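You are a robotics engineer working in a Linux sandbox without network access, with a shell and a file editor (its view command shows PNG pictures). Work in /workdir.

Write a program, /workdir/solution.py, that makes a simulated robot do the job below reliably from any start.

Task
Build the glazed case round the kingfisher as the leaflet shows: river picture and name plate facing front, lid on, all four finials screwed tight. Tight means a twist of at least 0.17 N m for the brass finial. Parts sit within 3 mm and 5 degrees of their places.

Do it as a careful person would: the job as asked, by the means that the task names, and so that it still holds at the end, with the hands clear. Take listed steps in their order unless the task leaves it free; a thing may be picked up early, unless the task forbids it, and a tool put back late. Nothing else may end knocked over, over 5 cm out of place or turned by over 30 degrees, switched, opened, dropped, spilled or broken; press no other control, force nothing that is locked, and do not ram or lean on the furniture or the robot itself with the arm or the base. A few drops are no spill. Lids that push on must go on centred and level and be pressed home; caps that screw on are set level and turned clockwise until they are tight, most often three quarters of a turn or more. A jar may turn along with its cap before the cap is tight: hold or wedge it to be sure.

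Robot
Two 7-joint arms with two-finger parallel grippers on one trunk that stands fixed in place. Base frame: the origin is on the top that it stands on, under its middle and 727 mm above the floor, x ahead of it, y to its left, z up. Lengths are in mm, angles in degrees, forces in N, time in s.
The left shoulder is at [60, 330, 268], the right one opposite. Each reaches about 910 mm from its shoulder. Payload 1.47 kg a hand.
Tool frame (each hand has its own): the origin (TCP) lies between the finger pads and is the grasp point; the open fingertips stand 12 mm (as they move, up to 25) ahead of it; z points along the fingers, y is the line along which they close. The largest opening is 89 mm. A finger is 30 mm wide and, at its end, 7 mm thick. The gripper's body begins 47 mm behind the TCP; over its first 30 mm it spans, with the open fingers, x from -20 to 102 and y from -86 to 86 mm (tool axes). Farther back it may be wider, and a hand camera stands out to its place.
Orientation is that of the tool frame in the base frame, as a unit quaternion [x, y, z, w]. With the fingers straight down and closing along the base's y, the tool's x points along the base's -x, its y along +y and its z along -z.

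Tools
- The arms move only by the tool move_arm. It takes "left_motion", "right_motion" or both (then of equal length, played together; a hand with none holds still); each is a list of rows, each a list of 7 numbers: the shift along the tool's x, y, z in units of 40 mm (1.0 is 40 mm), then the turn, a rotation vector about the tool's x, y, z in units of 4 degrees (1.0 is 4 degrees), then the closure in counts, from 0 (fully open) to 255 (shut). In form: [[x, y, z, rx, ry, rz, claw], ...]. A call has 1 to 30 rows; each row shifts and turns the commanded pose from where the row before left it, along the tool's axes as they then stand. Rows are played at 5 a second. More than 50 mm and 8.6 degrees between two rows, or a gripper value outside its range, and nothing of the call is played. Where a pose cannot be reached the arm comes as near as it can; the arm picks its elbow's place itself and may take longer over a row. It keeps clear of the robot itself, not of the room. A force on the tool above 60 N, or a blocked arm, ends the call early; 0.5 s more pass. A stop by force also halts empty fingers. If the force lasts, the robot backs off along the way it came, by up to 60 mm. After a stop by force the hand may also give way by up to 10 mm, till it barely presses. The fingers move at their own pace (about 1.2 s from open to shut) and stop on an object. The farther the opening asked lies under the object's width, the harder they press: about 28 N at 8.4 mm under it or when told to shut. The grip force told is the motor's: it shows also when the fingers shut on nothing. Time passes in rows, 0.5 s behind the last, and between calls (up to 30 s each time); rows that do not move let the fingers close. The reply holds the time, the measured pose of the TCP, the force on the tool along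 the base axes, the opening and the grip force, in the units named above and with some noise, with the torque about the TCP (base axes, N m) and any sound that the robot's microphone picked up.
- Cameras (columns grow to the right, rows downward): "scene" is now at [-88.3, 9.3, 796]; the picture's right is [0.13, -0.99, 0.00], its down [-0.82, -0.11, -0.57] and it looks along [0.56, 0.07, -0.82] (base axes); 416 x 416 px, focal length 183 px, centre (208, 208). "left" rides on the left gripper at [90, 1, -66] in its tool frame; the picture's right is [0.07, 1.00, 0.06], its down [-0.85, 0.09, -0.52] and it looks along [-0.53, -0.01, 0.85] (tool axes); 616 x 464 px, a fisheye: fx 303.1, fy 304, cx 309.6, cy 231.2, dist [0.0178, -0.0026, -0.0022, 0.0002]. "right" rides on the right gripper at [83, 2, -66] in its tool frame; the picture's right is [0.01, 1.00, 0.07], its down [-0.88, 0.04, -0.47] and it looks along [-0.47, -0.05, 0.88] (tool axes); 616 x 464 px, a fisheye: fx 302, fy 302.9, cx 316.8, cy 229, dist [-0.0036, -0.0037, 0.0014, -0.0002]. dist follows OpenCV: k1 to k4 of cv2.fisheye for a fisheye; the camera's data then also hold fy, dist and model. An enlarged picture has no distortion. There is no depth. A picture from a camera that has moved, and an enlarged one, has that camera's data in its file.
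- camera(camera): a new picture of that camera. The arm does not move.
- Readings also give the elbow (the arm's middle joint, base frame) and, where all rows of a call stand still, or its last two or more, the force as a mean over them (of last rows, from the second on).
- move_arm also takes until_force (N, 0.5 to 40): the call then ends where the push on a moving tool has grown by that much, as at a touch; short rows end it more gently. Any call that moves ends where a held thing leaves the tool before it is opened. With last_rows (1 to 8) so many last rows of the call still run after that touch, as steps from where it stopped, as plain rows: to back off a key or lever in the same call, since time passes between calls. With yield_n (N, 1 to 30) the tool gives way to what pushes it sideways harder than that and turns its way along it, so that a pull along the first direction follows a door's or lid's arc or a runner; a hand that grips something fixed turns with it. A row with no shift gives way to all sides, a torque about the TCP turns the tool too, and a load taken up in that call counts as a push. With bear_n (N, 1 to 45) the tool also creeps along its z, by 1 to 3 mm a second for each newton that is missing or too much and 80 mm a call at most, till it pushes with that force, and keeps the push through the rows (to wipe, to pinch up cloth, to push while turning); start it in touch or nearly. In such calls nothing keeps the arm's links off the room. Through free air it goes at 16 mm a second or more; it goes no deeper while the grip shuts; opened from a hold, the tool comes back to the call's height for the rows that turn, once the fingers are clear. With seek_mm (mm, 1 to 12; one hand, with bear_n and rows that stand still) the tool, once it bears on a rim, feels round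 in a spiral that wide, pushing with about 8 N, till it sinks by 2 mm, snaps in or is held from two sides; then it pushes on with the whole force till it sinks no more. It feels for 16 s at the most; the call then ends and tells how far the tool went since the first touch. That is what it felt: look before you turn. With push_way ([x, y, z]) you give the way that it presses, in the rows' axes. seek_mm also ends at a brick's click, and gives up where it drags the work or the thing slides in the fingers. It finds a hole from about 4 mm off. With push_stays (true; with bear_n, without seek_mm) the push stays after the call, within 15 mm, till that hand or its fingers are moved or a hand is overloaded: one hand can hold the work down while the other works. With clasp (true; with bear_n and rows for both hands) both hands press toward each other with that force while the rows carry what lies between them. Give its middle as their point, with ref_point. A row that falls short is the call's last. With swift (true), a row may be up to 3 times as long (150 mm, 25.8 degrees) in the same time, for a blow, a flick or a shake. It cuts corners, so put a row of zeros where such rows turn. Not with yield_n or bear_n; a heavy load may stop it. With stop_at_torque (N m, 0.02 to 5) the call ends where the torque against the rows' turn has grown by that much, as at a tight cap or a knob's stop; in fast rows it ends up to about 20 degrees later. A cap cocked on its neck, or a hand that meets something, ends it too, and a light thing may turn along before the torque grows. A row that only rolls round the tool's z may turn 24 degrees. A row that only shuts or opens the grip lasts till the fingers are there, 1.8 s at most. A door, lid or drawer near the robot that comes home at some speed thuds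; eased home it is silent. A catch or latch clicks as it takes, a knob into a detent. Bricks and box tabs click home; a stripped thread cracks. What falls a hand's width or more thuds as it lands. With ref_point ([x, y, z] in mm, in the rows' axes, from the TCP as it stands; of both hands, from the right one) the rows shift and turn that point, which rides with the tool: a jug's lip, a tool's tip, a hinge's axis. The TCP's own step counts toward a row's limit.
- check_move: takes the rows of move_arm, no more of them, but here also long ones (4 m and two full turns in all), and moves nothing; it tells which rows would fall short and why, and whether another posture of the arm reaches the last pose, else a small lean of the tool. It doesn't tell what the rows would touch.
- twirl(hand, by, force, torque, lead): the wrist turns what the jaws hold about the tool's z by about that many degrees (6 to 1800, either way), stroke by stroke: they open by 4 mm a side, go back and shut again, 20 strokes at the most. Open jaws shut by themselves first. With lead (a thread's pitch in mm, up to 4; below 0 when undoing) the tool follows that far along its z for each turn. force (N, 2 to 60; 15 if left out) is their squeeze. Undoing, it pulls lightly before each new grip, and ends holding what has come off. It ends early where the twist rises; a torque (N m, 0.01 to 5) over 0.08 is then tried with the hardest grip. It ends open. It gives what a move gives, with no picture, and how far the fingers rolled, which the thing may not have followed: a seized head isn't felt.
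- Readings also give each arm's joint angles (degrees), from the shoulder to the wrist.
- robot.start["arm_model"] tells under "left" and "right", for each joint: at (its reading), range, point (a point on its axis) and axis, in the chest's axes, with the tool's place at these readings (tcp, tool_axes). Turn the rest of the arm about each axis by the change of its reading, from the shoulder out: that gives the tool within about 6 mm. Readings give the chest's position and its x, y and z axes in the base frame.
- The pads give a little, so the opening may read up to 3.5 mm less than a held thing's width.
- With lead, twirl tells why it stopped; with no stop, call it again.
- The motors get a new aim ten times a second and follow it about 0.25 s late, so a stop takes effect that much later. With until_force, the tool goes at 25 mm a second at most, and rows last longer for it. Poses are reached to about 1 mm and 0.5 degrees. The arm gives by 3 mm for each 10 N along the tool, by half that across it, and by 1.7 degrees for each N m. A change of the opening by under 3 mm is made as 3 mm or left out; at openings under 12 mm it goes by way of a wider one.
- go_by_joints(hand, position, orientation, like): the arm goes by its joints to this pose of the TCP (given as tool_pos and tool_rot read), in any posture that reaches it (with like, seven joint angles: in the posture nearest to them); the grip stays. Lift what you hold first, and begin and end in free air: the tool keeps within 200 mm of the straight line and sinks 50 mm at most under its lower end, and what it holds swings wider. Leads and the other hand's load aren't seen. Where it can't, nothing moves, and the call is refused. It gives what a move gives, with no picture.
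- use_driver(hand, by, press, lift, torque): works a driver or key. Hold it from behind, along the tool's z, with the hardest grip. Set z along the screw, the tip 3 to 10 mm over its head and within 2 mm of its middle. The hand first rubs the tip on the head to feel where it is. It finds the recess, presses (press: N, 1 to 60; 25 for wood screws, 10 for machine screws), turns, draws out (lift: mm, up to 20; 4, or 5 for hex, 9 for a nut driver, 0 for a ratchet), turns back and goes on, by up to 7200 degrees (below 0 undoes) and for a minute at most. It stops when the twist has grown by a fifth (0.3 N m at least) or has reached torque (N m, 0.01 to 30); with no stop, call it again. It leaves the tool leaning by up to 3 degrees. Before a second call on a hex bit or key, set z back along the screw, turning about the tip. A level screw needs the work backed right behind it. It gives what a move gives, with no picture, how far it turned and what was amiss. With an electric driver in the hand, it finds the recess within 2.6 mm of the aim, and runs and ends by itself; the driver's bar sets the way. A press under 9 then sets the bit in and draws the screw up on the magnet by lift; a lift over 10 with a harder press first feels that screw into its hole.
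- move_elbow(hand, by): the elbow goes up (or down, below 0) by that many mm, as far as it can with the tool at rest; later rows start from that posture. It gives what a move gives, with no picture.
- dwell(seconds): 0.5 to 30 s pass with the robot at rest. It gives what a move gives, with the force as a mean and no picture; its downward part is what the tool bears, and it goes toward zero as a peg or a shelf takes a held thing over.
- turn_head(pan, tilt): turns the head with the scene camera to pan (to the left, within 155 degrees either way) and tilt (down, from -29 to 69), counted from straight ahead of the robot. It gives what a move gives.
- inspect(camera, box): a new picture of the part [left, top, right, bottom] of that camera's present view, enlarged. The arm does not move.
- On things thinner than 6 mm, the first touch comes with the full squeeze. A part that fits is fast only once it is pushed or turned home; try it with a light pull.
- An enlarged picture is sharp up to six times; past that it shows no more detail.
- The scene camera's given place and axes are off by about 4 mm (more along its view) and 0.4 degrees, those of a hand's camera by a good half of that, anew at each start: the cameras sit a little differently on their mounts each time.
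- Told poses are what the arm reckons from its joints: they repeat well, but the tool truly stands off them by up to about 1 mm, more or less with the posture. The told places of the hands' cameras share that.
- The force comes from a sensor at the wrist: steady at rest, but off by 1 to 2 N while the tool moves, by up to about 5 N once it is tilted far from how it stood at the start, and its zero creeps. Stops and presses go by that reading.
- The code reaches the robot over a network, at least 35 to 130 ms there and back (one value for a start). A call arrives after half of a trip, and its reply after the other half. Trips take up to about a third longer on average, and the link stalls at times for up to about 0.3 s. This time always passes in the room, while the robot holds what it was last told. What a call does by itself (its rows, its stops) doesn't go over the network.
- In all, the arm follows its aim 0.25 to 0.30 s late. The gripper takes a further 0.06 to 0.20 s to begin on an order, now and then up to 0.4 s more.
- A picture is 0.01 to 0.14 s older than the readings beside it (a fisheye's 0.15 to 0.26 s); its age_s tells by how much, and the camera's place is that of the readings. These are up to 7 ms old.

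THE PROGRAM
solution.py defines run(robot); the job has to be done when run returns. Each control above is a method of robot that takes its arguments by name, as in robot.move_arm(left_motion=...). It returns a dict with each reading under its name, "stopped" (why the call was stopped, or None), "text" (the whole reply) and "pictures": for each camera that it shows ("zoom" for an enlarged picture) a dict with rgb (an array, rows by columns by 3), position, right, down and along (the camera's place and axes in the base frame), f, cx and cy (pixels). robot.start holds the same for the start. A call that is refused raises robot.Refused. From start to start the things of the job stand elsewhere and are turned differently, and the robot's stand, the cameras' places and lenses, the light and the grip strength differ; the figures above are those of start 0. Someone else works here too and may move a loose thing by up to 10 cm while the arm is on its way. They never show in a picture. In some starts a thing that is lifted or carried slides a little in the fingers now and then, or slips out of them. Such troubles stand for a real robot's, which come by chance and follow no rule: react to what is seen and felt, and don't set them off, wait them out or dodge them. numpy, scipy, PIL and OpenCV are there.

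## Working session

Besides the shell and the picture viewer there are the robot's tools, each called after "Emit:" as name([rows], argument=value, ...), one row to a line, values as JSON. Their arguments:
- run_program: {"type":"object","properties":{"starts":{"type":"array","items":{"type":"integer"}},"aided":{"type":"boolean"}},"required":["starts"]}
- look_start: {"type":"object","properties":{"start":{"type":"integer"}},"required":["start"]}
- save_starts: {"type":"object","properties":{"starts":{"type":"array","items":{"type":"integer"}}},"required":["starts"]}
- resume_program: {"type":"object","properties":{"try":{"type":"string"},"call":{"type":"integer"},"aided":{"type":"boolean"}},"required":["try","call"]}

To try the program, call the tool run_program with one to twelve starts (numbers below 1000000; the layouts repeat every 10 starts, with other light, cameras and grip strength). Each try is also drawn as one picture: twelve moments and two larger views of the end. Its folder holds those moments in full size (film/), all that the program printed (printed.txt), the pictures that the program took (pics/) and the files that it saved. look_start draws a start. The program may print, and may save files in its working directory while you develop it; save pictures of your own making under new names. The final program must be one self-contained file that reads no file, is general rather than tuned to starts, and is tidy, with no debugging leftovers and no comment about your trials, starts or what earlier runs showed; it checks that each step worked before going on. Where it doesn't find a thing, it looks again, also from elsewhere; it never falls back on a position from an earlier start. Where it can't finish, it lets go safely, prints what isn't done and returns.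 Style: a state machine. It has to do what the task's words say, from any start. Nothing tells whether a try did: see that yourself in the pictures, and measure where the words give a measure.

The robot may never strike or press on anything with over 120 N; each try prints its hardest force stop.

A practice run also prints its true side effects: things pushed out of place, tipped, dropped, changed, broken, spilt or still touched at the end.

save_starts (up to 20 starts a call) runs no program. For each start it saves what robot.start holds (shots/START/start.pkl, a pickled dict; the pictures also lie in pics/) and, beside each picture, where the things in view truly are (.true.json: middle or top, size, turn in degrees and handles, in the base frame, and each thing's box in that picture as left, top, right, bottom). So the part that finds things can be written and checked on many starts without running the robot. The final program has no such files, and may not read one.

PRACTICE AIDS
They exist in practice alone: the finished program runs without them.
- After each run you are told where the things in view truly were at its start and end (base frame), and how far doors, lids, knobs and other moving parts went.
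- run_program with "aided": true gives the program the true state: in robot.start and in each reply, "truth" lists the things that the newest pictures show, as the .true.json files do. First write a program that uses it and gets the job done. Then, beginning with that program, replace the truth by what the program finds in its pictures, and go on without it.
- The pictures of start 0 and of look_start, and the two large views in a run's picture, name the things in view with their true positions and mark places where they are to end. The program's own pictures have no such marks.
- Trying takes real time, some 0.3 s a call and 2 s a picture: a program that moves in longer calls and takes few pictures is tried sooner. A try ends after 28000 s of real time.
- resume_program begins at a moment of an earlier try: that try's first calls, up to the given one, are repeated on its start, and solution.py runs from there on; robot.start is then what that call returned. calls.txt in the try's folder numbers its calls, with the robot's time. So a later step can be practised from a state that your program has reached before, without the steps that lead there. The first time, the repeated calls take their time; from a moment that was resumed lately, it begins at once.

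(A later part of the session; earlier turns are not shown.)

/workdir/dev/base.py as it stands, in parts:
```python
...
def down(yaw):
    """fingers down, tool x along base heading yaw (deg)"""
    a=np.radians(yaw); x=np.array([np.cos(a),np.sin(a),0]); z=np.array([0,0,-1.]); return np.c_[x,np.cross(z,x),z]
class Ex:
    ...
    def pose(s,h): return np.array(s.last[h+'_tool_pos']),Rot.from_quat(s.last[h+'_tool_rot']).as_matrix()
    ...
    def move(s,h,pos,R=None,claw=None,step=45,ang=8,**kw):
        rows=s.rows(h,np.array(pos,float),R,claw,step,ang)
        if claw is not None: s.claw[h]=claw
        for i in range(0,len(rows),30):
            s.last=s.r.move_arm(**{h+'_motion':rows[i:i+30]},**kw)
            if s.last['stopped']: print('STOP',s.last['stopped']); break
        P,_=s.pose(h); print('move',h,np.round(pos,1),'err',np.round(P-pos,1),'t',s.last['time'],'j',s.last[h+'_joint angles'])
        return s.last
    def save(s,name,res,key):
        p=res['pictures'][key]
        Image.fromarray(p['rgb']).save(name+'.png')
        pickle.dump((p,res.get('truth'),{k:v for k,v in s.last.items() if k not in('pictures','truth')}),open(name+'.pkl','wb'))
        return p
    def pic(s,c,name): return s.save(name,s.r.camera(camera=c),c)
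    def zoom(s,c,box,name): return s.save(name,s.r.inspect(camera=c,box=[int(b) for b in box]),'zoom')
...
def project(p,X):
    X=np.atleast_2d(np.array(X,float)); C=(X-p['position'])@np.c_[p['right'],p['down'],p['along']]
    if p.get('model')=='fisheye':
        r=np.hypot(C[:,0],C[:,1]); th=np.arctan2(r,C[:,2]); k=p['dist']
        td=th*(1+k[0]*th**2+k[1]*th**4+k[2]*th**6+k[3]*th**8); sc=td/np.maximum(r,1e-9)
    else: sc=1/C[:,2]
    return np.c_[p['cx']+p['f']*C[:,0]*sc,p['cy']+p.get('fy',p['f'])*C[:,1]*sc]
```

View /workdir/runs/003_start1/film.png

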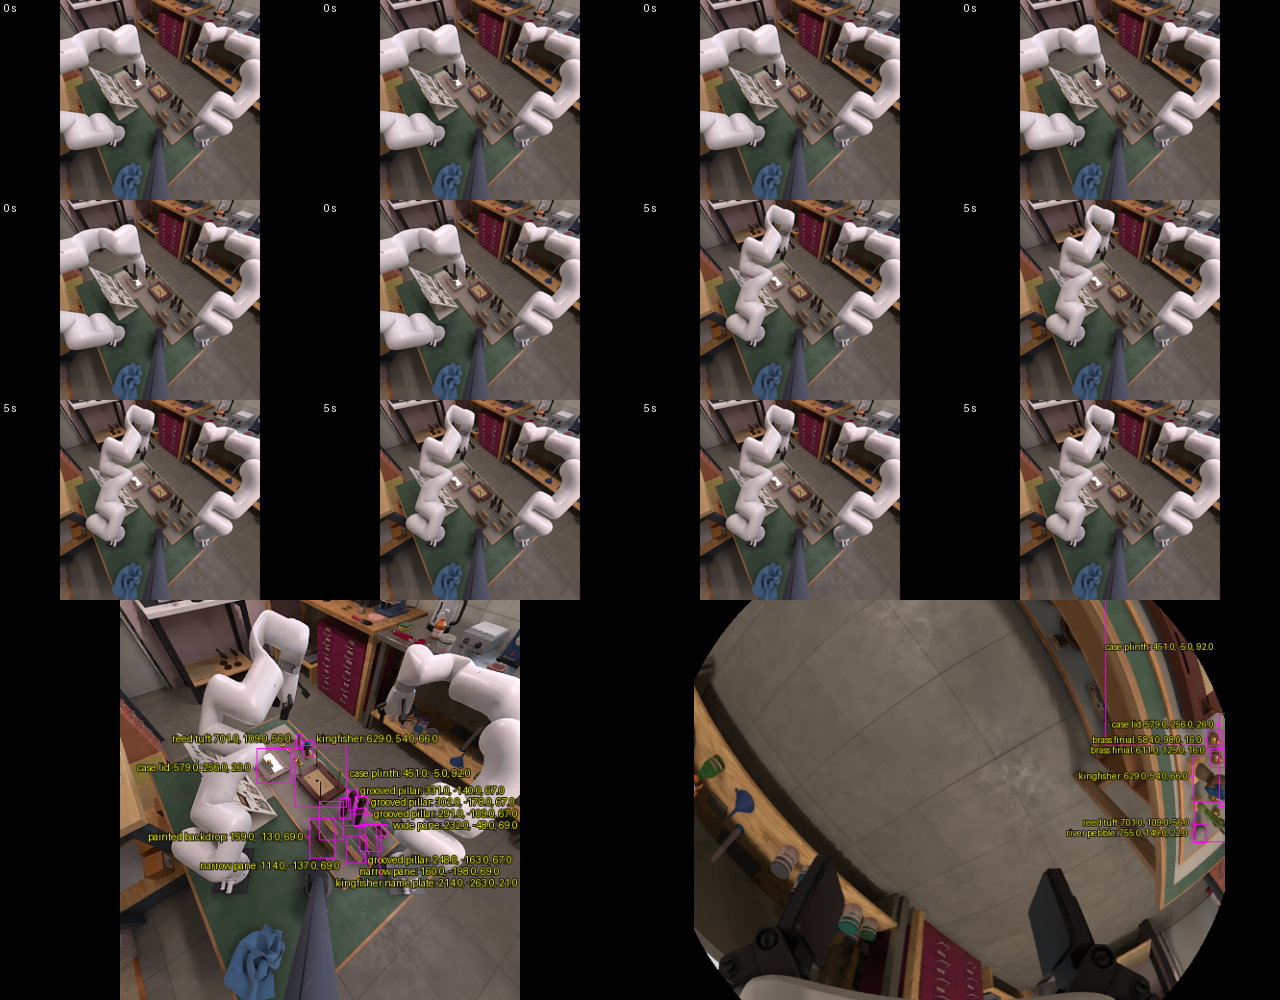

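View /workdir/runs/003_start1/leaf.png

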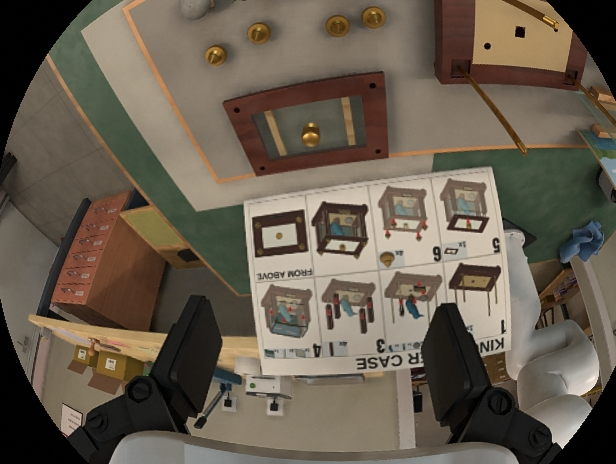

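View /workdir/runs/003_start1/leafz.png

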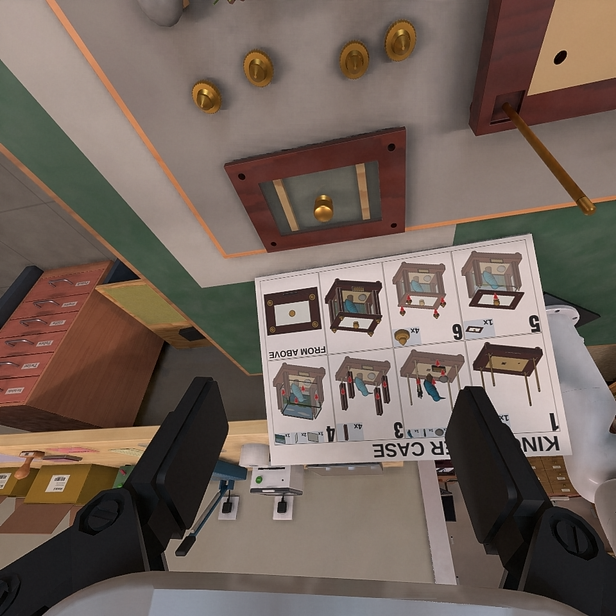

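```bash
cd /workdir; cat >> dev/base.py <<'E'
def things(res):
    T=res['truth']; return T['things'] if isinstance(T,dict) else T
def frame(robot):
    P=[t for t in things(robot.start) if t['name']=='case plinth'][0]
    yaw=P['yaw']; a=np.radians(yaw); R=np.array([[np.cos(a),-np.sin(a),0],[np.sin(a),np.cos(a),0],[0,0,1]]); O=np.array(P['centre'][:2]+[P['foot_top_z'][0]])
    return yaw,(lambda *p: O+R@np.array(p,float))
def tilt(R,d): return R@Rot.from_euler('y',d,degrees=True).as_matrix()
def zoomat(e,h,p,X,half,name):
    u=project(p,X)[0]; u=np.clip(u,[half,half],[616-half,464-half]); return e.zoom(h,[u[0]-half,u[1]-half,u[0]+half,u[1]+half],name)
E
cat > dev/e1.py <<'E'
def run(robot):
    e=Ex(robot); yaw,W=frame(robot)
    e.move('left',W(200,60,300),tilt(down(yaw-90),-40))
    p=e.pic('left','leaf')
    k=0
    for y in (100,200):
        for x in (200,290,380):
            e.zoom('left',[x,y,x+110,y+110],'L%d'%k);k+=1
    e.move('left',W(30,0,250),down(yaw+90))
    p=e.pic('left','pl')
    zoomat(e,'left',p,W(0,0,30),130,'pl0')
    zoomat(e,'left',p,W(-50,0,30),70,'pl1')
    zoomat(e,'left',p,W(50,0,30),70,'pl2')
    e.move('left',W(220,-10,170),down(yaw+90))
    p=e.pic('left','k')
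    zoomat(e,'left',p,W(178,-60,60),80,'k0')
    zoomat(e,'left',p,W(268,-60,50),70,'k1')
    zoomat(e,'left',p,W(335,-60,20),50,'k2')
    zoomat(e,'left',p,W(200,10,10),50,'k3')
    e.move('left',W(220,100,300),down(yaw+90))
    e.move('right',W(0,-200,300),down(yaw-180))
    e.move('right',W(0,-100,250),down(yaw-90))
    e.move('right',W(0,-180,120),tilt(down(yaw-90),-25))
    p=e.pic('right','f')
    zoomat(e,'right',p,W(0,0,40),130,'f0')
    zoomat(e,'right',p,W(0,-70,20),50,'f1')
    zoomat(e,'right',p,W(178,-60,60),70,'f2')
    zoomat(e,'right',p,W(300,-60,50),60,'f3')
    e.move('right',W(-200,-180,200),tilt(down(yaw-70),-25))
    p=e.pic('right','g')
    zoomat(e,'right',p,W(-260,40,60),130,'g0')
    zoomat(e,'right',p,W(-345,-63,20),50,'g1')
    zoomat(e,'right',p,W(-210,-20,100),70,'g2')
    zoomat(e,'right',p,W(-349,50,60),70,'g3')
    zoomat(e,'right',p,W(-230,150,60),70,'g4')
    e.move('right',W(-210,40,210),tilt(down(yaw-70),0))
    p=e.pic('right','h')
    zoomat(e,'right',p,W(-210,-20,129),100,'h0')
    zoomat(e,'right',p,W(-230,150,60),100,'h1')
E
cat dev/base.py dev/e1.py > solution.py
cat > mont.py <<'E'
import sys,numpy as np
from PIL import Image
# mont.py out cols [rot] files
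out=sys.argv[1];cols=int(sys.argv[2]);fs=sys.argv[3:]
rot=False
if fs[0]=='rot': rot=True;fs=fs[1:]
sc=1
if fs[0].startswith('x'): sc=float(fs[0][1:]);fs=fs[1:]
ims=[Image.open(f).convert('RGB') for f in fs]
if sc!=1: ims=[i.resize((int(i.width*sc),int(i.height*sc)),Image.LANCZOS) for i in ims]
w=max(i.width for i in ims);h=max(i.height for i in ims)
M=Image.new('RGB',(w*cols,h*((len(ims)+cols-1)//cols)))
for k,i in enumerate(ims): M.paste(i.rotate(180) if rot else i,(k%cols*w,k//cols*h))
M.save(out)
E
```

```text
(no output)
```

Emit:
run_program(starts=[1], aided=true)

```text
start 1: the program ran to its end; ended at 24 s after 39 calls; force stops 0; side effects: halcyon leaflet is still touched; picture: runs/004_start1/film.png
truly, at the start (base frame, mm): case plinth middle [451.0, -5.0, 92.0], turned 37.0 degrees; grooved pillar middle [331.0, -140.0, 67.0], turned 130.0 degrees; grooved pillar middle [302.0, -178.0, 67.0], turned -144.0 degrees; grooved pillar middle [291.0, -109.0, 67.0], turned 124.0 degrees; grooved pillar middle [248.0, -163.0, 67.0], turned -15.0 degrees; painted backdrop middle [159.0, -13.0, 69.0], turned 37.0 degrees; narrow pane middle [114.0, -137.0, 69.0], turned 37.0 degrees; narrow pane middle [160.0, -198.0, 69.0], turned 37.0 degrees; wide pane middle [232.0, -48.0, 69.0], turned 37.0 degrees; kingfisher middle [629.0, 54.0, 66.0], turned 37.0 degrees; reed tuft middle [701.0, 109.0, 56.0], turned -52.0 degrees; river pebble middle [755.0, 149.0, 22.0], turned -162.0 degrees; kingfisher name plate middle [214.0, -263.0, 21.0], turned -145.0 degrees; case lid middle [579.0, 256.0, 26.0], turned 37.0 degrees; brass finial middle [584.0, 98.0, 16.0], turned -129.0 degrees; brass finial middle [611.0, 125.0, 16.0], turned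 -34.0 degrees
truly, at the end (base frame, mm): case plinth middle [451.0, -5.0, 92.0], turned 37.0 degrees; grooved pillar middle [331.0, -140.0, 67.0], turned 130.0 degrees; grooved pillar middle [302.0, -178.0, 67.0], turned -144.0 degrees; grooved pillar middle [291.0, -109.0, 67.0], turned 124.0 degrees; grooved pillar middle [248.0, -163.0, 67.0], turned -15.0 degrees; painted backdrop middle [159.0, -13.0, 69.0], turned 37.0 degrees; narrow pane middle [114.0, -137.0, 69.0], turned 37.0 degrees; narrow pane middle [160.0, -198.0, 69.0], turned 37.0 degrees; wide pane middle [232.0, -48.0, 69.0], turned 37.0 degrees; kingfisher middle [629.0, 54.0, 66.0], turned 37.0 degrees; reed tuft middle [701.0, 109.0, 56.0], turned -52.0 degrees; river pebble middle [755.0, 149.0, 22.0], turned -162.0 degrees; kingfisher name plate middle [214.0, -263.0, 21.0], turned -145.0 degrees; case lid middle [579.0, 256.0, 26.0], turned 37.0 degrees; brass finial middle [584.0, 98.0, 16.0], turned -129.0 degrees; brass finial middle [611.0, 125.0, 16.0], turned -34.0 degrees
move left [574.6 163.3 303. ] err [-12.8  -0.5   0.1] t 4.0 j [33.5, 56.8, -22.6, 22.8, -7.6, 132.6, -49.0]
move left [475.   13.1 253. ] err [-0.6 -0.1  0.3] t 11.0 j [-27.3, 28.8, 78.9, 100.4, -29.3, 75.4, -175.1]
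STOP stopped in row 5 (left hand): the arm was blocked (upper arm on something outside); the commanded pose is now the measured one
move left [632.7 119.4 173. ] err [-34.8 -21.4  20.1] t 13.5 j [-29.5, 63.3, 89.4, 86.8, -63.4, 90.8, -175.5]
STOP stopped in row 4 (left hand): the arm was blocked (upper arm on something outside); the commanded pose is now the measured one
move left [566.5 207.3 303. ] err [ 10.2 -34.2 -33.3] t 16.1 j [-38.6, 72.9, 111.6, 90.0, -72.5, 110.2, -175.2]
move right [ 571.4 -164.7  303. ] err [ 0.2 -1.4  0.1] t 17.6 j [-42.4, 35.9, 83.6, 88.4, -35.9, 87.5, -175.5]
move right [511.2 -84.9 253. ] err [ 44.8 -59.8  36.7] t 19.0 j [-24.3, 88.4, 131.0, 88.1, -89.6, 130.8, -175.1]
move right [ 559.3 -148.8  123. ] err [ -3.4   4.4 166.8] t 19.8 j [-24.2, 88.1, 130.8, 87.9, -89.5, 130.8, -175.1]
move right [ 399.6 -269.1  203. ] err [156.3 124.7  86.9] t 21.7 j [-24.2, 88.1, 130.8, 88.0, -89.5, 130.8, -175.1]
move right [259.2 -99.4 213. ] err [295.9 -44.9  76.6] t 23.9 j [-23.3, 89.0, 132.0, 87.7, -90.4, 132.1, -175.5]
```

```bash
cd /workdir/runs/004_start1; python3 ../../mont.py ../../pics/m.png 3 rot L5.png L4.png L3.png L2.png L1.png L0.png; python3 ../../mont.py ../../pics/m2.png 3 pl.png pl0.png pl1.png pl2.png k.png k0.png k1.png k2.png k3.png
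```

```text
(no output)
```

View /workdir/pics/m.png

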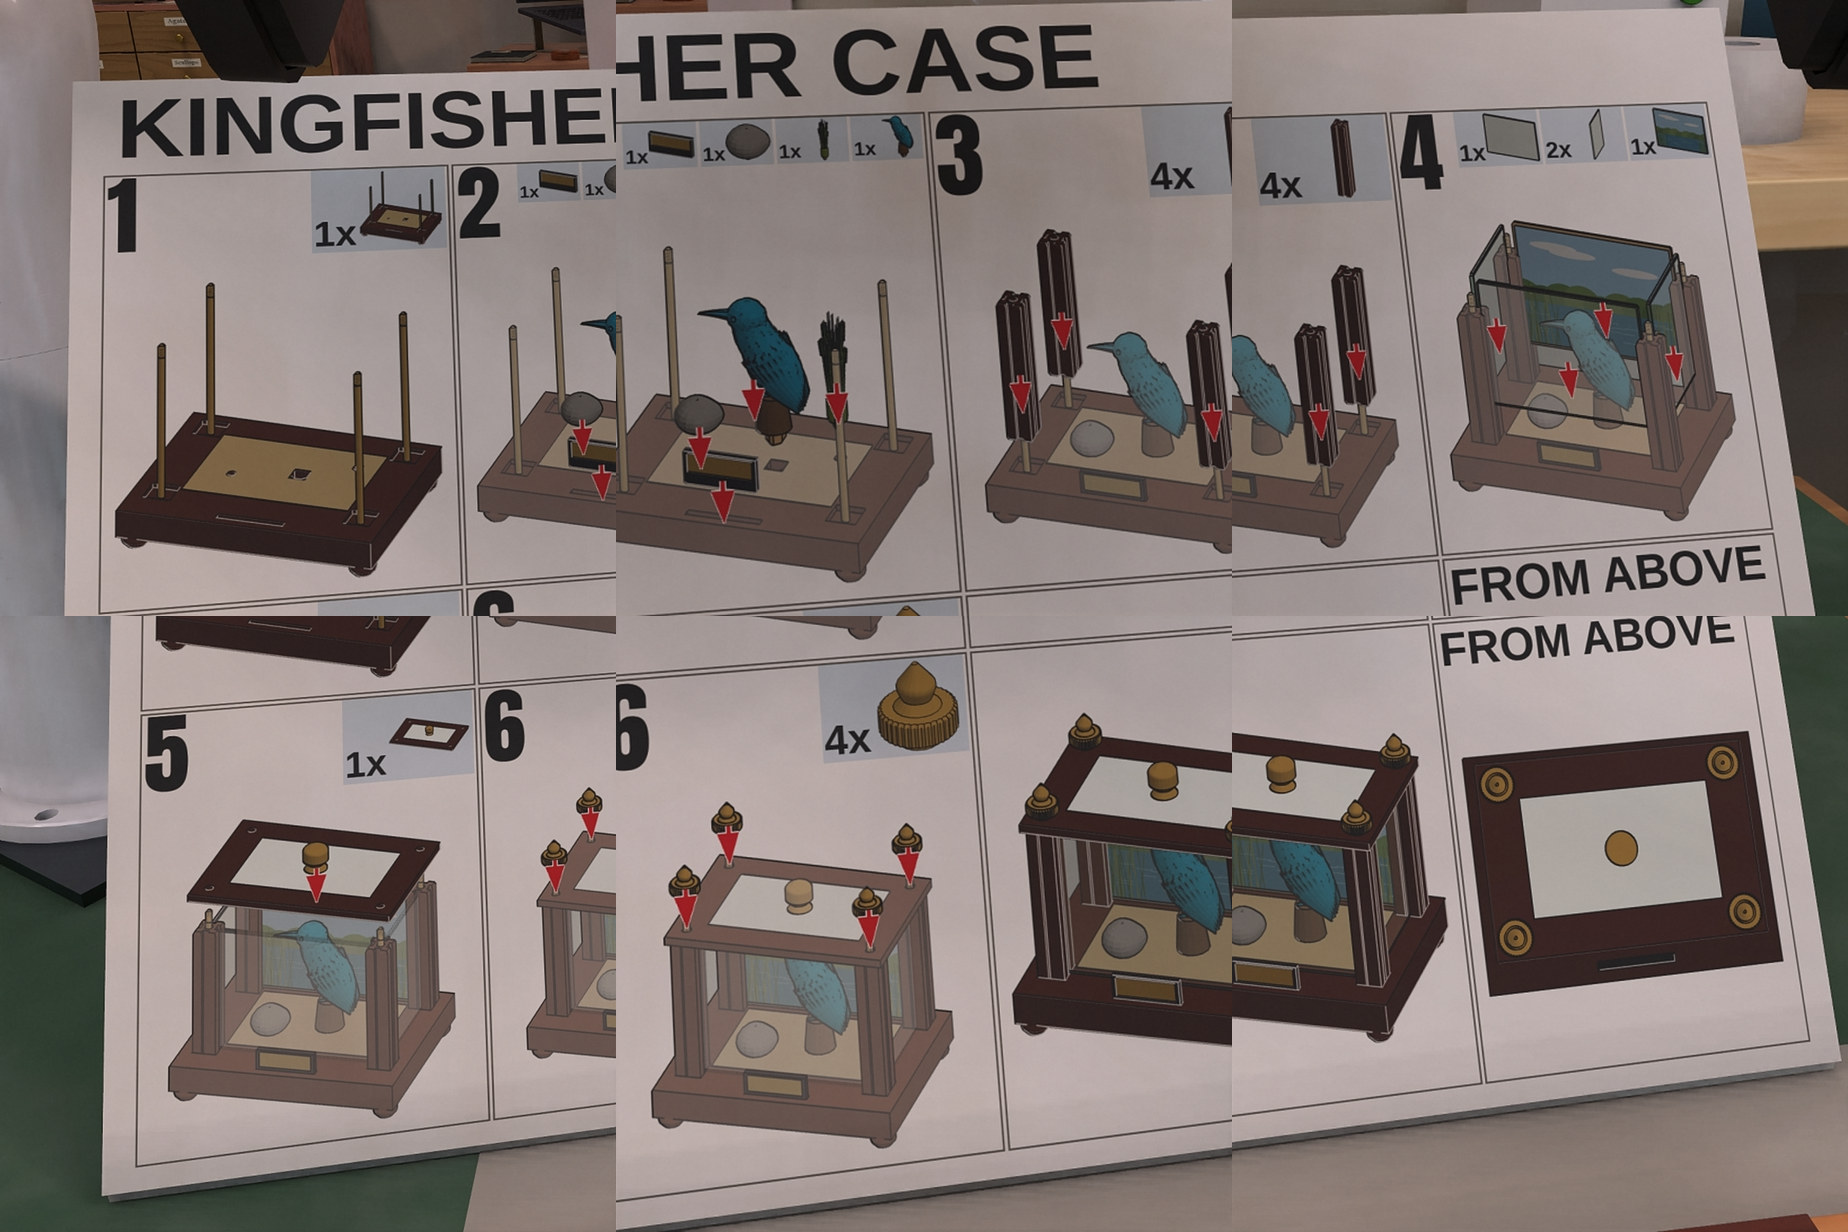

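View /workdir/pics/m2.png

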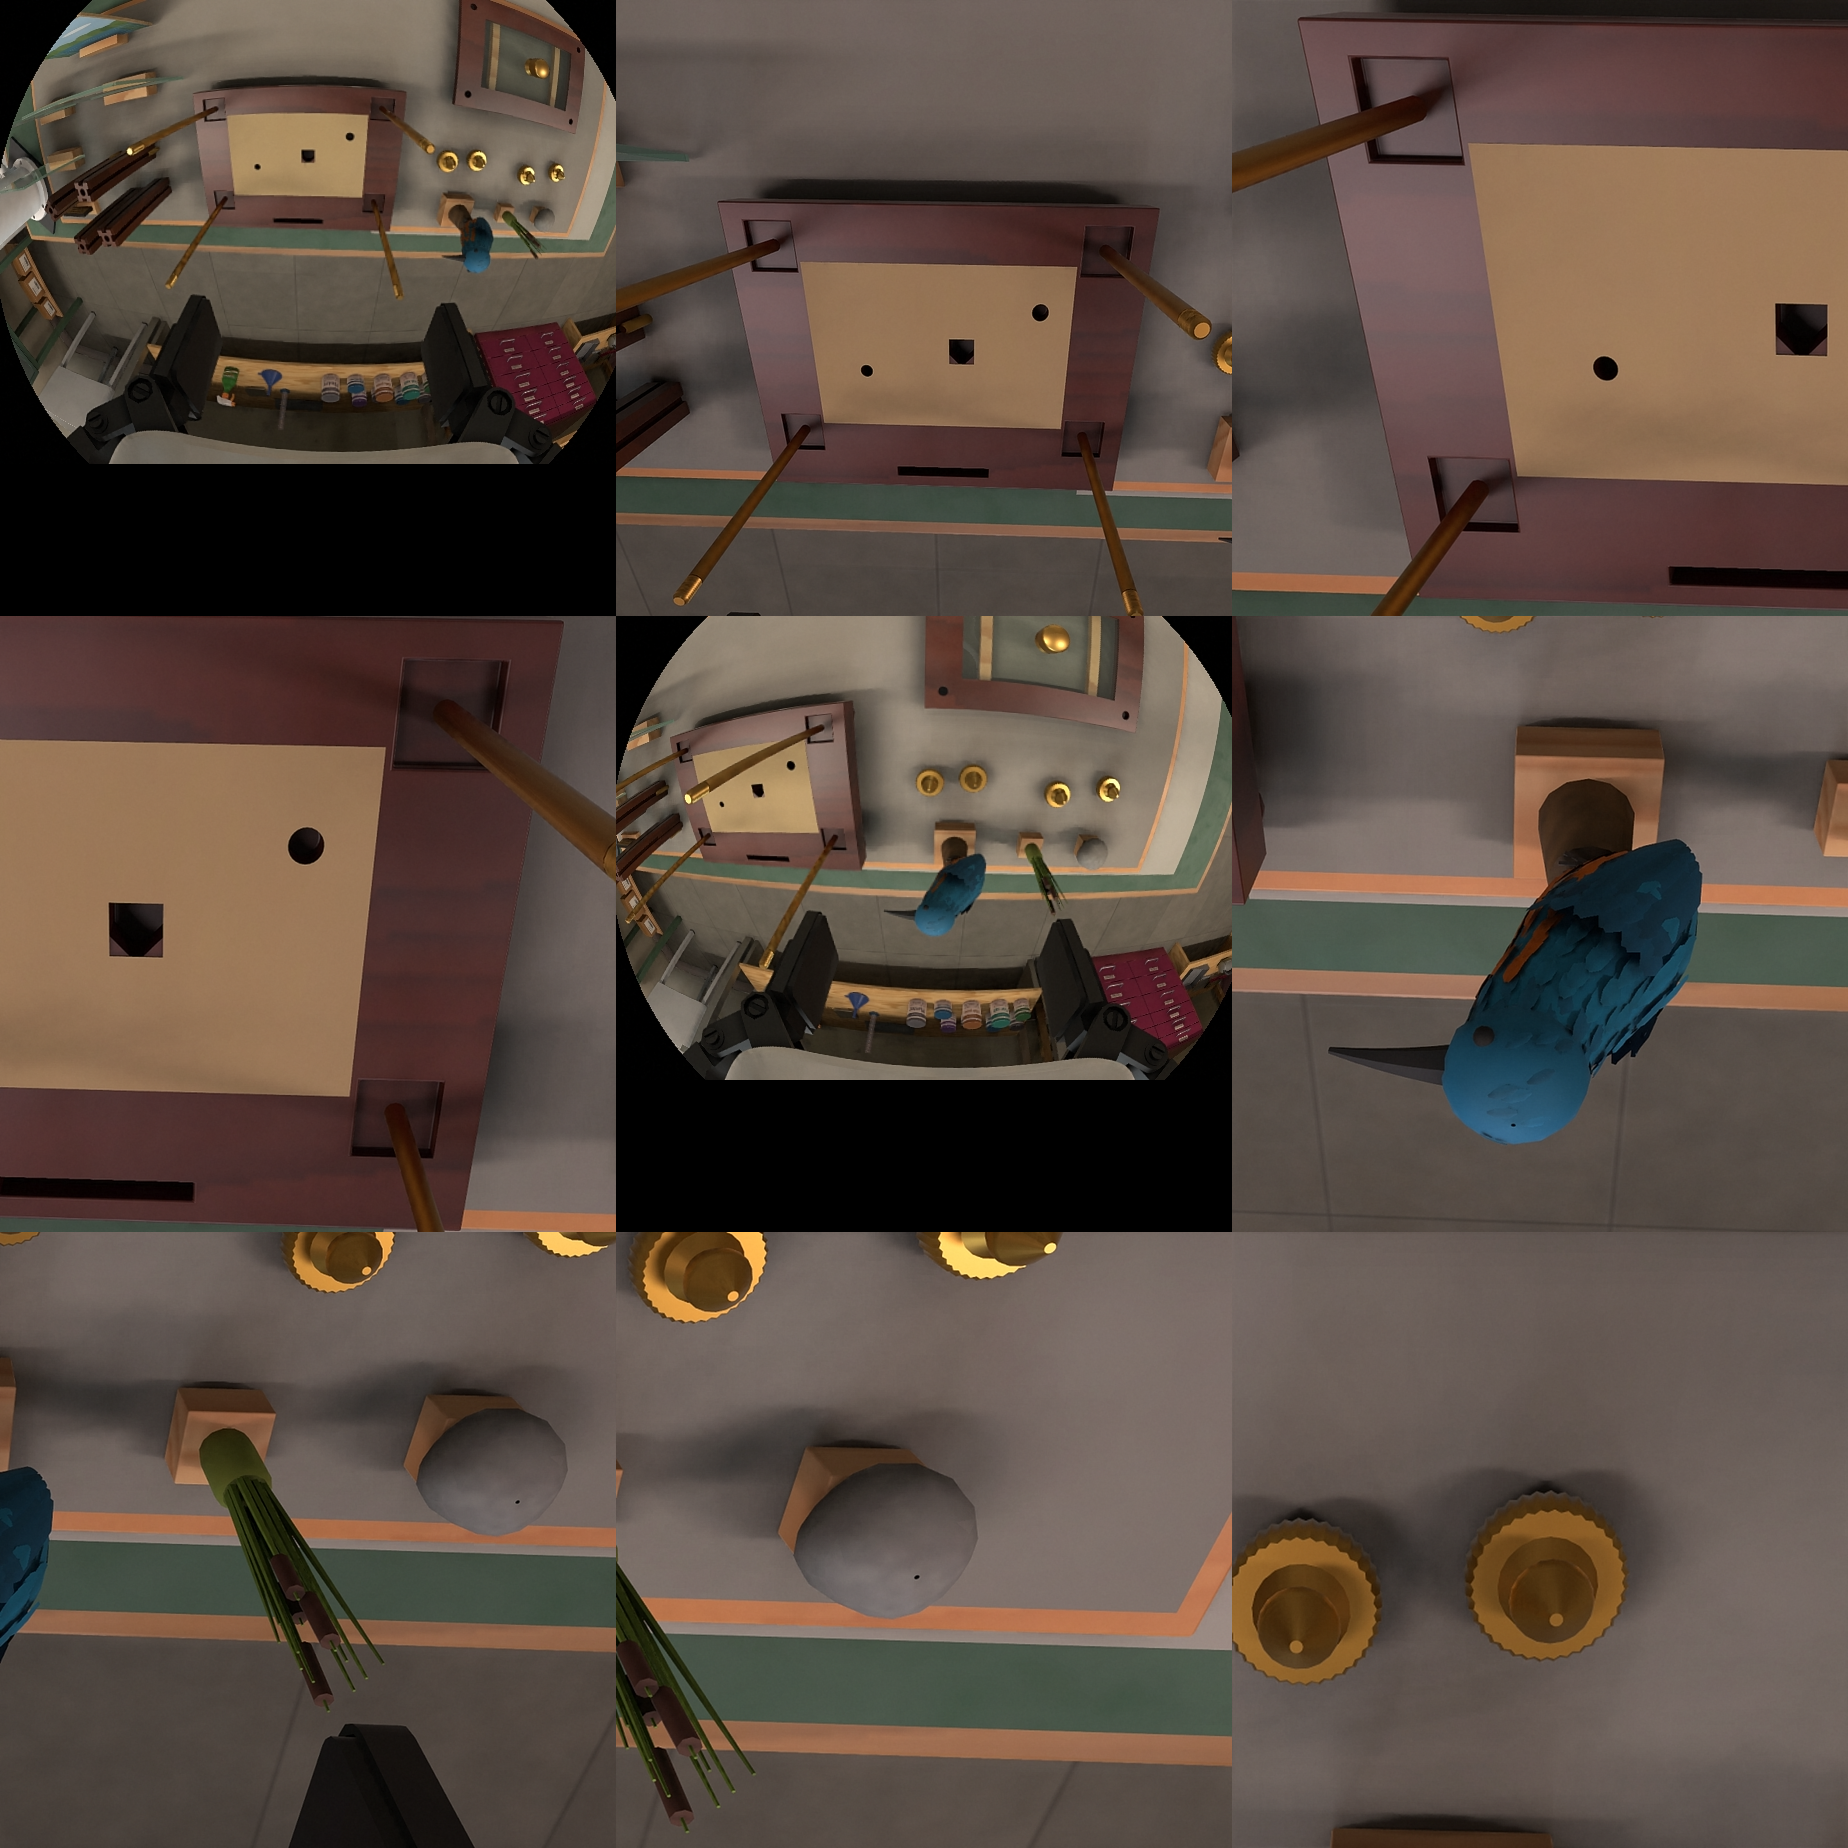

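```bash
cd /workdir; cat > dev/kin.py <<'E'
class Kin:
    def __init__(s,m,chest=(0,0,268.)):
        s.at=np.array(m['at']); s.rng=np.array(m['range']); s.pt=np.array(m['point'])+chest
        s.ax=np.array(m['axis']); s.ax/=np.linalg.norm(s.ax,axis=1)[:,None]
        s.tcp=np.array(m['tcp'])+chest; s.R0=np.array(m['tool_axes']).T
    def fk(s,q):
        R=np.eye(3);t=np.zeros(3);P=[];A=[]
        for i in range(7):
            P.append(R@s.pt[i]+t);A.append(R@s.ax[i])
            Ri=cv2.Rodrigues(s.ax[i]*np.radians(q[i]-s.at[i]))[0]
            t=t+R@(s.pt[i]-Ri@s.pt[i]);R=R@Ri
        return R@s.tcp+t,R@s.R0,np.array(P),np.array(A)
    def ik(s,pos,R,j3=0.):
        d=pos-s.pt[0]; h=np.degrees(np.arctan2(d[1],d[0])); sg=np.sign(s.ax[0][2])
        q=np.array([sg*h,10,j3,100,0,70,0.])
        _,R1,_,A=s.fk(q); q[6]=np.degrees(np.arctan2(np.cross(R1[:,0],R[:,0])@A[6],R1[:,0]@R[:,0]))
        idx=[0,1,3,4,5,6]
        for it in range(100):
            p,Rc,P,A=s.fk(q)
            e=np.r_[pos-p,200*Rot.from_matrix(R@Rc.T).as_rotvec()]
            if np.linalg.norm(e)<.05:break
            J=np.r_[np.cross(A,p-P).T,200*A.T][:,idx]
            dq=J.T@np.linalg.solve(J@J.T+25*np.eye(6),e); dq*=min(1,.3/np.abs(dq).max())
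            q[idx]+=np.degrees(dq)
        q=(q+179)%360-179
        ok=np.linalg.norm(e)<1 and (q>s.rng[:,0]).all() and (q<s.rng[:,1]).all()
        return q,ok
def goj(e,h,pos,R,j3=0):
    if not hasattr(e,'kin'): e.kin={k:Kin(v) for k,v in e.r.start['arm_model'].items()}
    q,ok=e.kin[h].ik(np.array(pos,float),R,j3)
    t0=e.last['time']
    try:
        e.last=e.r.go_by_joints(hand=h,position=[float(v) for v in pos],orientation=[float(v) for v in Rot.from_matrix(R).as_quat()],like=[float(v) for v in q])
    except e.r.Refused as x:
        print('REFUSED',h,np.round(pos),ok,np.round(q),x); return False
    P,Rc=e.pose(h)
    print('goj',h,np.round(pos),ok,np.round(q),np.round(e.last[h+'_joint angles']),'err',np.round(P-pos,1),np.round(np.degrees(Rot.from_matrix(R@Rc.T).as_rotvec()),2),'dt %.1f'%(e.last['time']-t0),e.last['stopped'])
    return True
E
cat > dev/t.py <<'E'
import pickle
for s in (0,1,9):
  st=pickle.load(open(f'shots/{s}/start.pkl','rb'))
  for h in('left','right'):
    k=Kin(st['arm_model'][h])
    p,R,P,A=k.fk(np.zeros(7))
    if s==0: print(h,np.round(p,1),np.round(R,3),np.round(P,1),np.round(A,3),sep='\n')
    else: print(np.round(p,1))
    print(k.ik(np.array([500,0,100.]),down(0)))
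E
cat dev/base.py dev/kin.py dev/t.py > /tmp/t.py; python3 /tmp/t.py
```

```text
left
[ -41.   330.2 1150.2]
[[-1. -0. -0.]
 [ 0. -1.  0.]
 [-0.  0.  1.]]
[[  60.   330.   268. ]
 [  60.   330.   268. ]
 [  60.   330.   561.1]
 [ 112.6  330.   561. ]
 [  35.   330.   903.5]
 [  35.   330.   903.5]
 [ -41.   330.1 1000.4]]
[[ 0.  0. -1.]
 [ 0.  1.  0.]
 [ 0. -0. -1.]
 [ 0.  1.  0.]
 [ 0. -0. -1.]
 [ 0.  1. -0.]
 [ 0. -0. -1.]]
(array([ 3.68803228e+01,  2.36990177e+01,  0.00000000e+00,  1.07711685e+02,
       -2.15263067e-03,  4.85967698e+01,  3.68859037e+01]), np.True_)
right
[ -41.1 -330.1 1150.3]
[[-1.  0. -0.]
 [-0. -1.  0.]
 [-0.  0.  1.]]
[[  60.  -330.   268. ]
 [  60.  -330.   268. ]
 [  60.1 -330.   561. ]
 [ 112.5 -330.1  561. ]
 [  35.  -330.1  903.5]
 [  35.  -330.1  903.5]
 [ -41.1 -330.1 1000.5]]
[[ 0.  0.  1.]
 [-0.  1.  0.]
 [-0. -0.  1.]
 [ 0.  1. -0.]
 [-0.  0.  1.]
 [ 0.  1. -0.]
 [-0.  0.  1.]]
(array([3.68847663e+01, 2.36730546e+01, 0.00000000e+00, 1.07750924e+02,
       7.57592040e-04, 4.85773912e+01, 3.68808930e+01]), np.True_)
[ -41.   329.9 1150.4]
(array([ 3.68683543e+01,  2.36749673e+01,  0.00000000e+00,  1.07737482e+02,
       -5.05139044e-03,  4.85863242e+01,  3.68649948e+01]), np.True_)
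[ -41.  -330.  1150.3]
(array([3.68715917e+01, 2.37074512e+01, 0.00000000e+00, 1.07691186e+02,
       4.19471228e-03, 4.86038128e+01, 3.68678762e+01]), np.True_)
[ -40.9  330.  1150.5]
(array([3.68725381e+01, 2.37097972e+01, 0.00000000e+00, 1.07690293e+02,
       9.71597586e-03, 4.85939615e+01, 3.68672313e+01]), np.True_)
[ -41.  -330.1 1150.4]
(array([3.68713655e+01, 2.36979672e+01, 0.00000000e+00, 1.07709778e+02,
       5.38039614e-04, 4.85841749e+01, 3.68755868e+01]), np.True_)
```

```bash
cd /workdir; cat > dev/e2.py <<'E'
def run(robot):
    e=Ex(robot); yaw,W=frame(robot); t0=time.time()
    goj(e,'left',[350,450,400],down(20))
    goj(e,'right',W(0,-150,250),down(yaw-90))
    goj(e,'right',W(0,-180,120),tilt(down(yaw-90),-25))
    p=e.pic('right','f')
    zoomat(e,'right',p,W(0,0,60),150,'f0')
    zoomat(e,'right',p,W(178,-60,60),70,'f2')
    zoomat(e,'right',p,W(300,-60,50),50,'f3')
    goj(e,'right',W(-200,-180,200),tilt(down(yaw-70),-25))
    p=e.pic('right','g')
    zoomat(e,'right',p,W(-260,40,60),130,'g0')
    zoomat(e,'right',p,W(-336,-60,20),50,'g1')
    zoomat(e,'right',p,W(-210,-20,80),100,'g2')
    goj(e,'right',W(-210,20,210),tilt(down(yaw-70),0))
    p=e.pic('right','h')
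    zoomat(e,'right',p,W(-205,-15,126),110,'h0')
    zoomat(e,'right',p,W(-230,130,60),100,'h1')
    zoomat(e,'right',p,W(-340,50,60),100,'h2')
    goj(e,'right',W(-336,-80,200),tilt(down(yaw+90),0))
    p=e.pic('right','i')
    zoomat(e,'right',p,W(-336,-60,20),50,'i1')
    print('real',time.time()-t0)
    # gripper portraits
    goj(e,'right',[330,-230,400],Rot.from_euler('z',90,degrees=True).as_matrix()@tilt(down(0),120))
    for k,(hd,c) in enumerate([(-90,0),(0,0),(-90,170),(-90,255)]):
        goj(e,'left',[330,130,430],down(hd))
        e.last=robot.move_arm(left_motion=[[0,0,0,0,0,0,c]]); print(c,e.last['left_width'],e.last['left_finger_force'])
        p=e.pic('right','p%d'%k)
        zoomat(e,'right',p,[330,130,510],90,'pz%d'%k)
        e.pic('left','q%d'%k)
    print('real',time.time()-t0)
E
cat dev/base.py dev/kin.py dev/e2.py > solution.py
```

```text
(no output)
```

Emit:
run_program(starts=[0], aided=true)

```text
start 0: the program ran to its end; ended at 35 s after 41 calls; force stops 0; side effects: none; picture: runs/005_start0/film.png
truly, at the start (base frame, mm): case plinth middle [525.0, 31.0, 88.0], turned 58.0 degrees; grooved pillar middle [460.0, -137.0, 64.0], turned -18.0 degrees; grooved pillar middle [451.0, -173.0, 64.0], turned 106.0 degrees; grooved pillar middle [407.0, -124.0, 64.0], turned 135.0 degrees; grooved pillar middle [390.0, -159.0, 64.0], turned -119.0 degrees; painted backdrop middle [261.0, -78.0, 66.0], turned 58.0 degrees; narrow pane middle [263.0, -206.0, 66.0], turned 58.0 degrees; narrow pane middle [326.0, -246.0, 66.0], turned 58.0 degrees; wide pane middle [340.0, -84.0, 66.0], turned 58.0 degrees; kingfisher middle [666.0, 146.0, 63.0], turned 58.0 degrees; reed tuft middle [713.0, 221.0, 53.0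], turned 19.0 degrees; river pebble middle [748.0, 276.0, 20.0], turned -65.0 degrees; kingfisher name plate middle [398.0, -286.0, 19.0], turned -122.0 degrees; case lid middle [551.0, 313.0, 24.0], turned 58.0 degrees; brass finial middle [596.0, 193.0, 14.0], turned 88.0 degrees; brass finial middle [631.0, 232.0, 14.0], turned -64.0 degrees
truly, at the end (base frame, mm): case plinth middle [525.0, 31.0, 88.0], turned 58.0 degrees; grooved pillar middle [460.0, -137.0, 64.0], turned -18.0 degrees; grooved pillar middle [451.0, -173.0, 64.0], turned 106.0 degrees; grooved pillar middle [407.0, -124.0, 64.0], turned 135.0 degrees; grooved pillar middle [390.0, -159.0, 64.0], turned -119.0 degrees; painted backdrop middle [261.0, -78.0, 66.0], turned 58.0 degrees; narrow pane middle [263.0, -206.0, 66.0], turned 58.0 degrees; narrow pane middle [326.0, -246.0, 66.0], turned 58.0 degrees; wide pane middle [340.0, -84.0, 66.0], turned 58.0 degrees; kingfisher middle [666.0, 146.0, 63.0], turned 58.0 degrees; reed tuft middle [713.0, 221.0, 53.0], turned 19.0 degrees; river pebble middle [748.0, 276.0, 20.0], turned -65.0 degrees; kingfisher name plate middle [398.0, -286.0, 19.0], turned -122.0 degrees; case lid middle [551.0, 313.0, 24.0], turned 58.0 degrees; brass finial middle [596.0, 193.0, 14.0], turned 88.0 degrees; brass finial middle [631.0, 232.0, 14.0], turned -64.0 degrees
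goj left [350 450 400] True [-22. -30.   0. 116.  -0.  93.  -2.] [-22. -30.  -0. 116.   0.  93.  -3.] err [-0.2  0.5  0.2] [-0.02  0.11  0.08] dt 3.6 None
goj right [652. -48. 251.] True [25. 41.  0. 55.  0. 84. 57.] [26. 41. -1. 55.  0. 84. 57.] err [ 0.6 -0.3 -0.1] [ 0.17  0.19 -0.06] dt 4.8 None
REFUSED right [678. -64. 121.] False [16. 66.  0. 34. 18. 97. 48.] it found no way there; nothing moved
goj right [ 572. -234.  201.] True [ 7. 32.  0. 77.  8. 95. 18.] [ 5. 32.  2. 77.  7. 95. 18.] err [ 0.  -1.   0.2] [-0.26  0.06  0.05] dt 2.6 None
goj right [ 397. -136.  211.] True [ 30. -14.   0. 135.  -0.  59.  42.] [ 28. -15.   1. 135.   0.  59.  41.] err [ 0.  -0.3  0.4] [ 0.02  0.23 -0.18] dt 2.9 None
goj right [ 415. -296.  201.] True [   5.  -20.    0.  142.   -0.   58. -143.] [   7.  -20.   -2.  142.   -1.   58. -142.] err [-0.3 -0.4  0.3] [-0.14 -0.08  0.05] dt 5.4 None
real 31.538307666778564
REFUSED right [ 330 -230  400] False [ -15.   19.    0.  147.  -97. -123.   16.] it found no way there; nothing moved
goj left [330 130 430] True [ 37. -24.   0. 107.  -0.  97. -53.] [ 36. -24.   0. 107.   0.  97. -54.] err [-0.1 -0.3  0.4] [0.16 0.   0.  ] dt 2.5 None
0 88.8 0.1
goj left [330 130 430] True [ 37. -24.   0. 107.  -0.  97.  37.] [ 36. -24.   0. 107.   0.  97.  36.] err [-0.3  0.2  0.2] [-0.11  0.    0.11] dt 3.4 None
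0 88.8 0.0
goj left [330 130 430] True [ 37. -24.   0. 107.  -0.  97. -53.] [ 36. -24.   0. 107.   0.  97. -54.] err [-0.2  0.   0.1] [-0.    0.16  0.  ] dt 3.2 None
170 29.7 0.0
goj left [330 130 430] True [ 37. -24.   0. 107.  -0.  97. -53.] [ 36. -24.   0. 107.   0.  97. -54.] err [-0.2  0.1  0. ] [-0.    0.16  0.  ] dt 1.6 None
255 0.0 22.2
real 55.65462779998779
```

```bash
cd /workdir/runs/005_start0; cat printed.txt; python3 ../../mont.py ../../pics/m.png 3 f0.png f2.png f3.png g0.png g1.png i1.png h0.png h1.png h2.png; python3 ../../mont.py ../../pics/m2.png 3 pz0.png pz1.png pz2.png pz3.png q2.png q3.png
```

```text
goj left [350 450 400] True [-22. -30.   0. 116.  -0.  93.  -2.] [-22. -30.  -0. 116.   0.  93.  -3.] err [-0.2  0.5  0.2] [-0.02  0.11  0.08] dt 3.6 None
goj right [652. -48. 251.] True [25. 41.  0. 55.  0. 84. 57.] [26. 41. -1. 55.  0. 84. 57.] err [ 0.6 -0.3 -0.1] [ 0.17  0.19 -0.06] dt 4.8 None
REFUSED right [678. -64. 121.] False [16. 66.  0. 34. 18. 97. 48.] it found no way there; nothing moved
goj right [ 572. -234.  201.] True [ 7. 32.  0. 77.  8. 95. 18.] [ 5. 32.  2. 77.  7. 95. 18.] err [ 0.  -1.   0.2] [-0.26  0.06  0.05] dt 2.6 None
goj right [ 397. -136.  211.] True [ 30. -14.   0. 135.  -0.  59.  42.] [ 28. -15.   1. 135.   0.  59.  41.] err [ 0.  -0.3  0.4] [ 0.02  0.23 -0.18] dt 2.9 None
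goj right [ 415. -296.  201.] True [   5.  -20.    0.  142.   -0.   58. -143.] [   7.  -20.   -2.  142.   -1.   58. -142.] err [-0.3 -0.4  0.3] [-0.14 -0.08  0.05] dt 5.4 None
real 31.538307666778564
REFUSED right [ 330 -230  400] False [ -15.   19.    0.  147.  -97. -123.   16.] it found no way there; nothing moved
goj left [330 130 430] True [ 37. -24.   0. 107.  -0.  97. -53.] [ 36. -24.   0. 107.   0.  97. -54.] err [-0.1 -0.3  0.4] [0.16 0.   0.  ] dt 2.5 None
0 88.8 0.1
goj left [330 130 430] True [ 37. -24.   0. 107.  -0.  97.  37.] [ 36. -24.   0. 107.   0.  97.  36.] err [-0.3  0.2  0.2] [-0.11  0.    0.11] dt 3.4 None
0 88.8 0.0
goj left [330 130 430] True [ 37. -24.   0. 107.  -0.  97. -53.] [ 36. -24.   0. 107.   0.  97. -54.] err [-0.2  0.   0.1] [-0.    0.16  0.  ] dt 3.2 None
170 29.7 0.0
goj left [330 130 430] True [ 37. -24.   0. 107.  -0.  97. -53.] [ 36. -24.   0. 107.   0.  97. -54.] err [-0.2  0.1  0. ] [-0.    0.16  0.  ] dt 1.6 None
255 0.0 22.2
real 55.65462779998779
```

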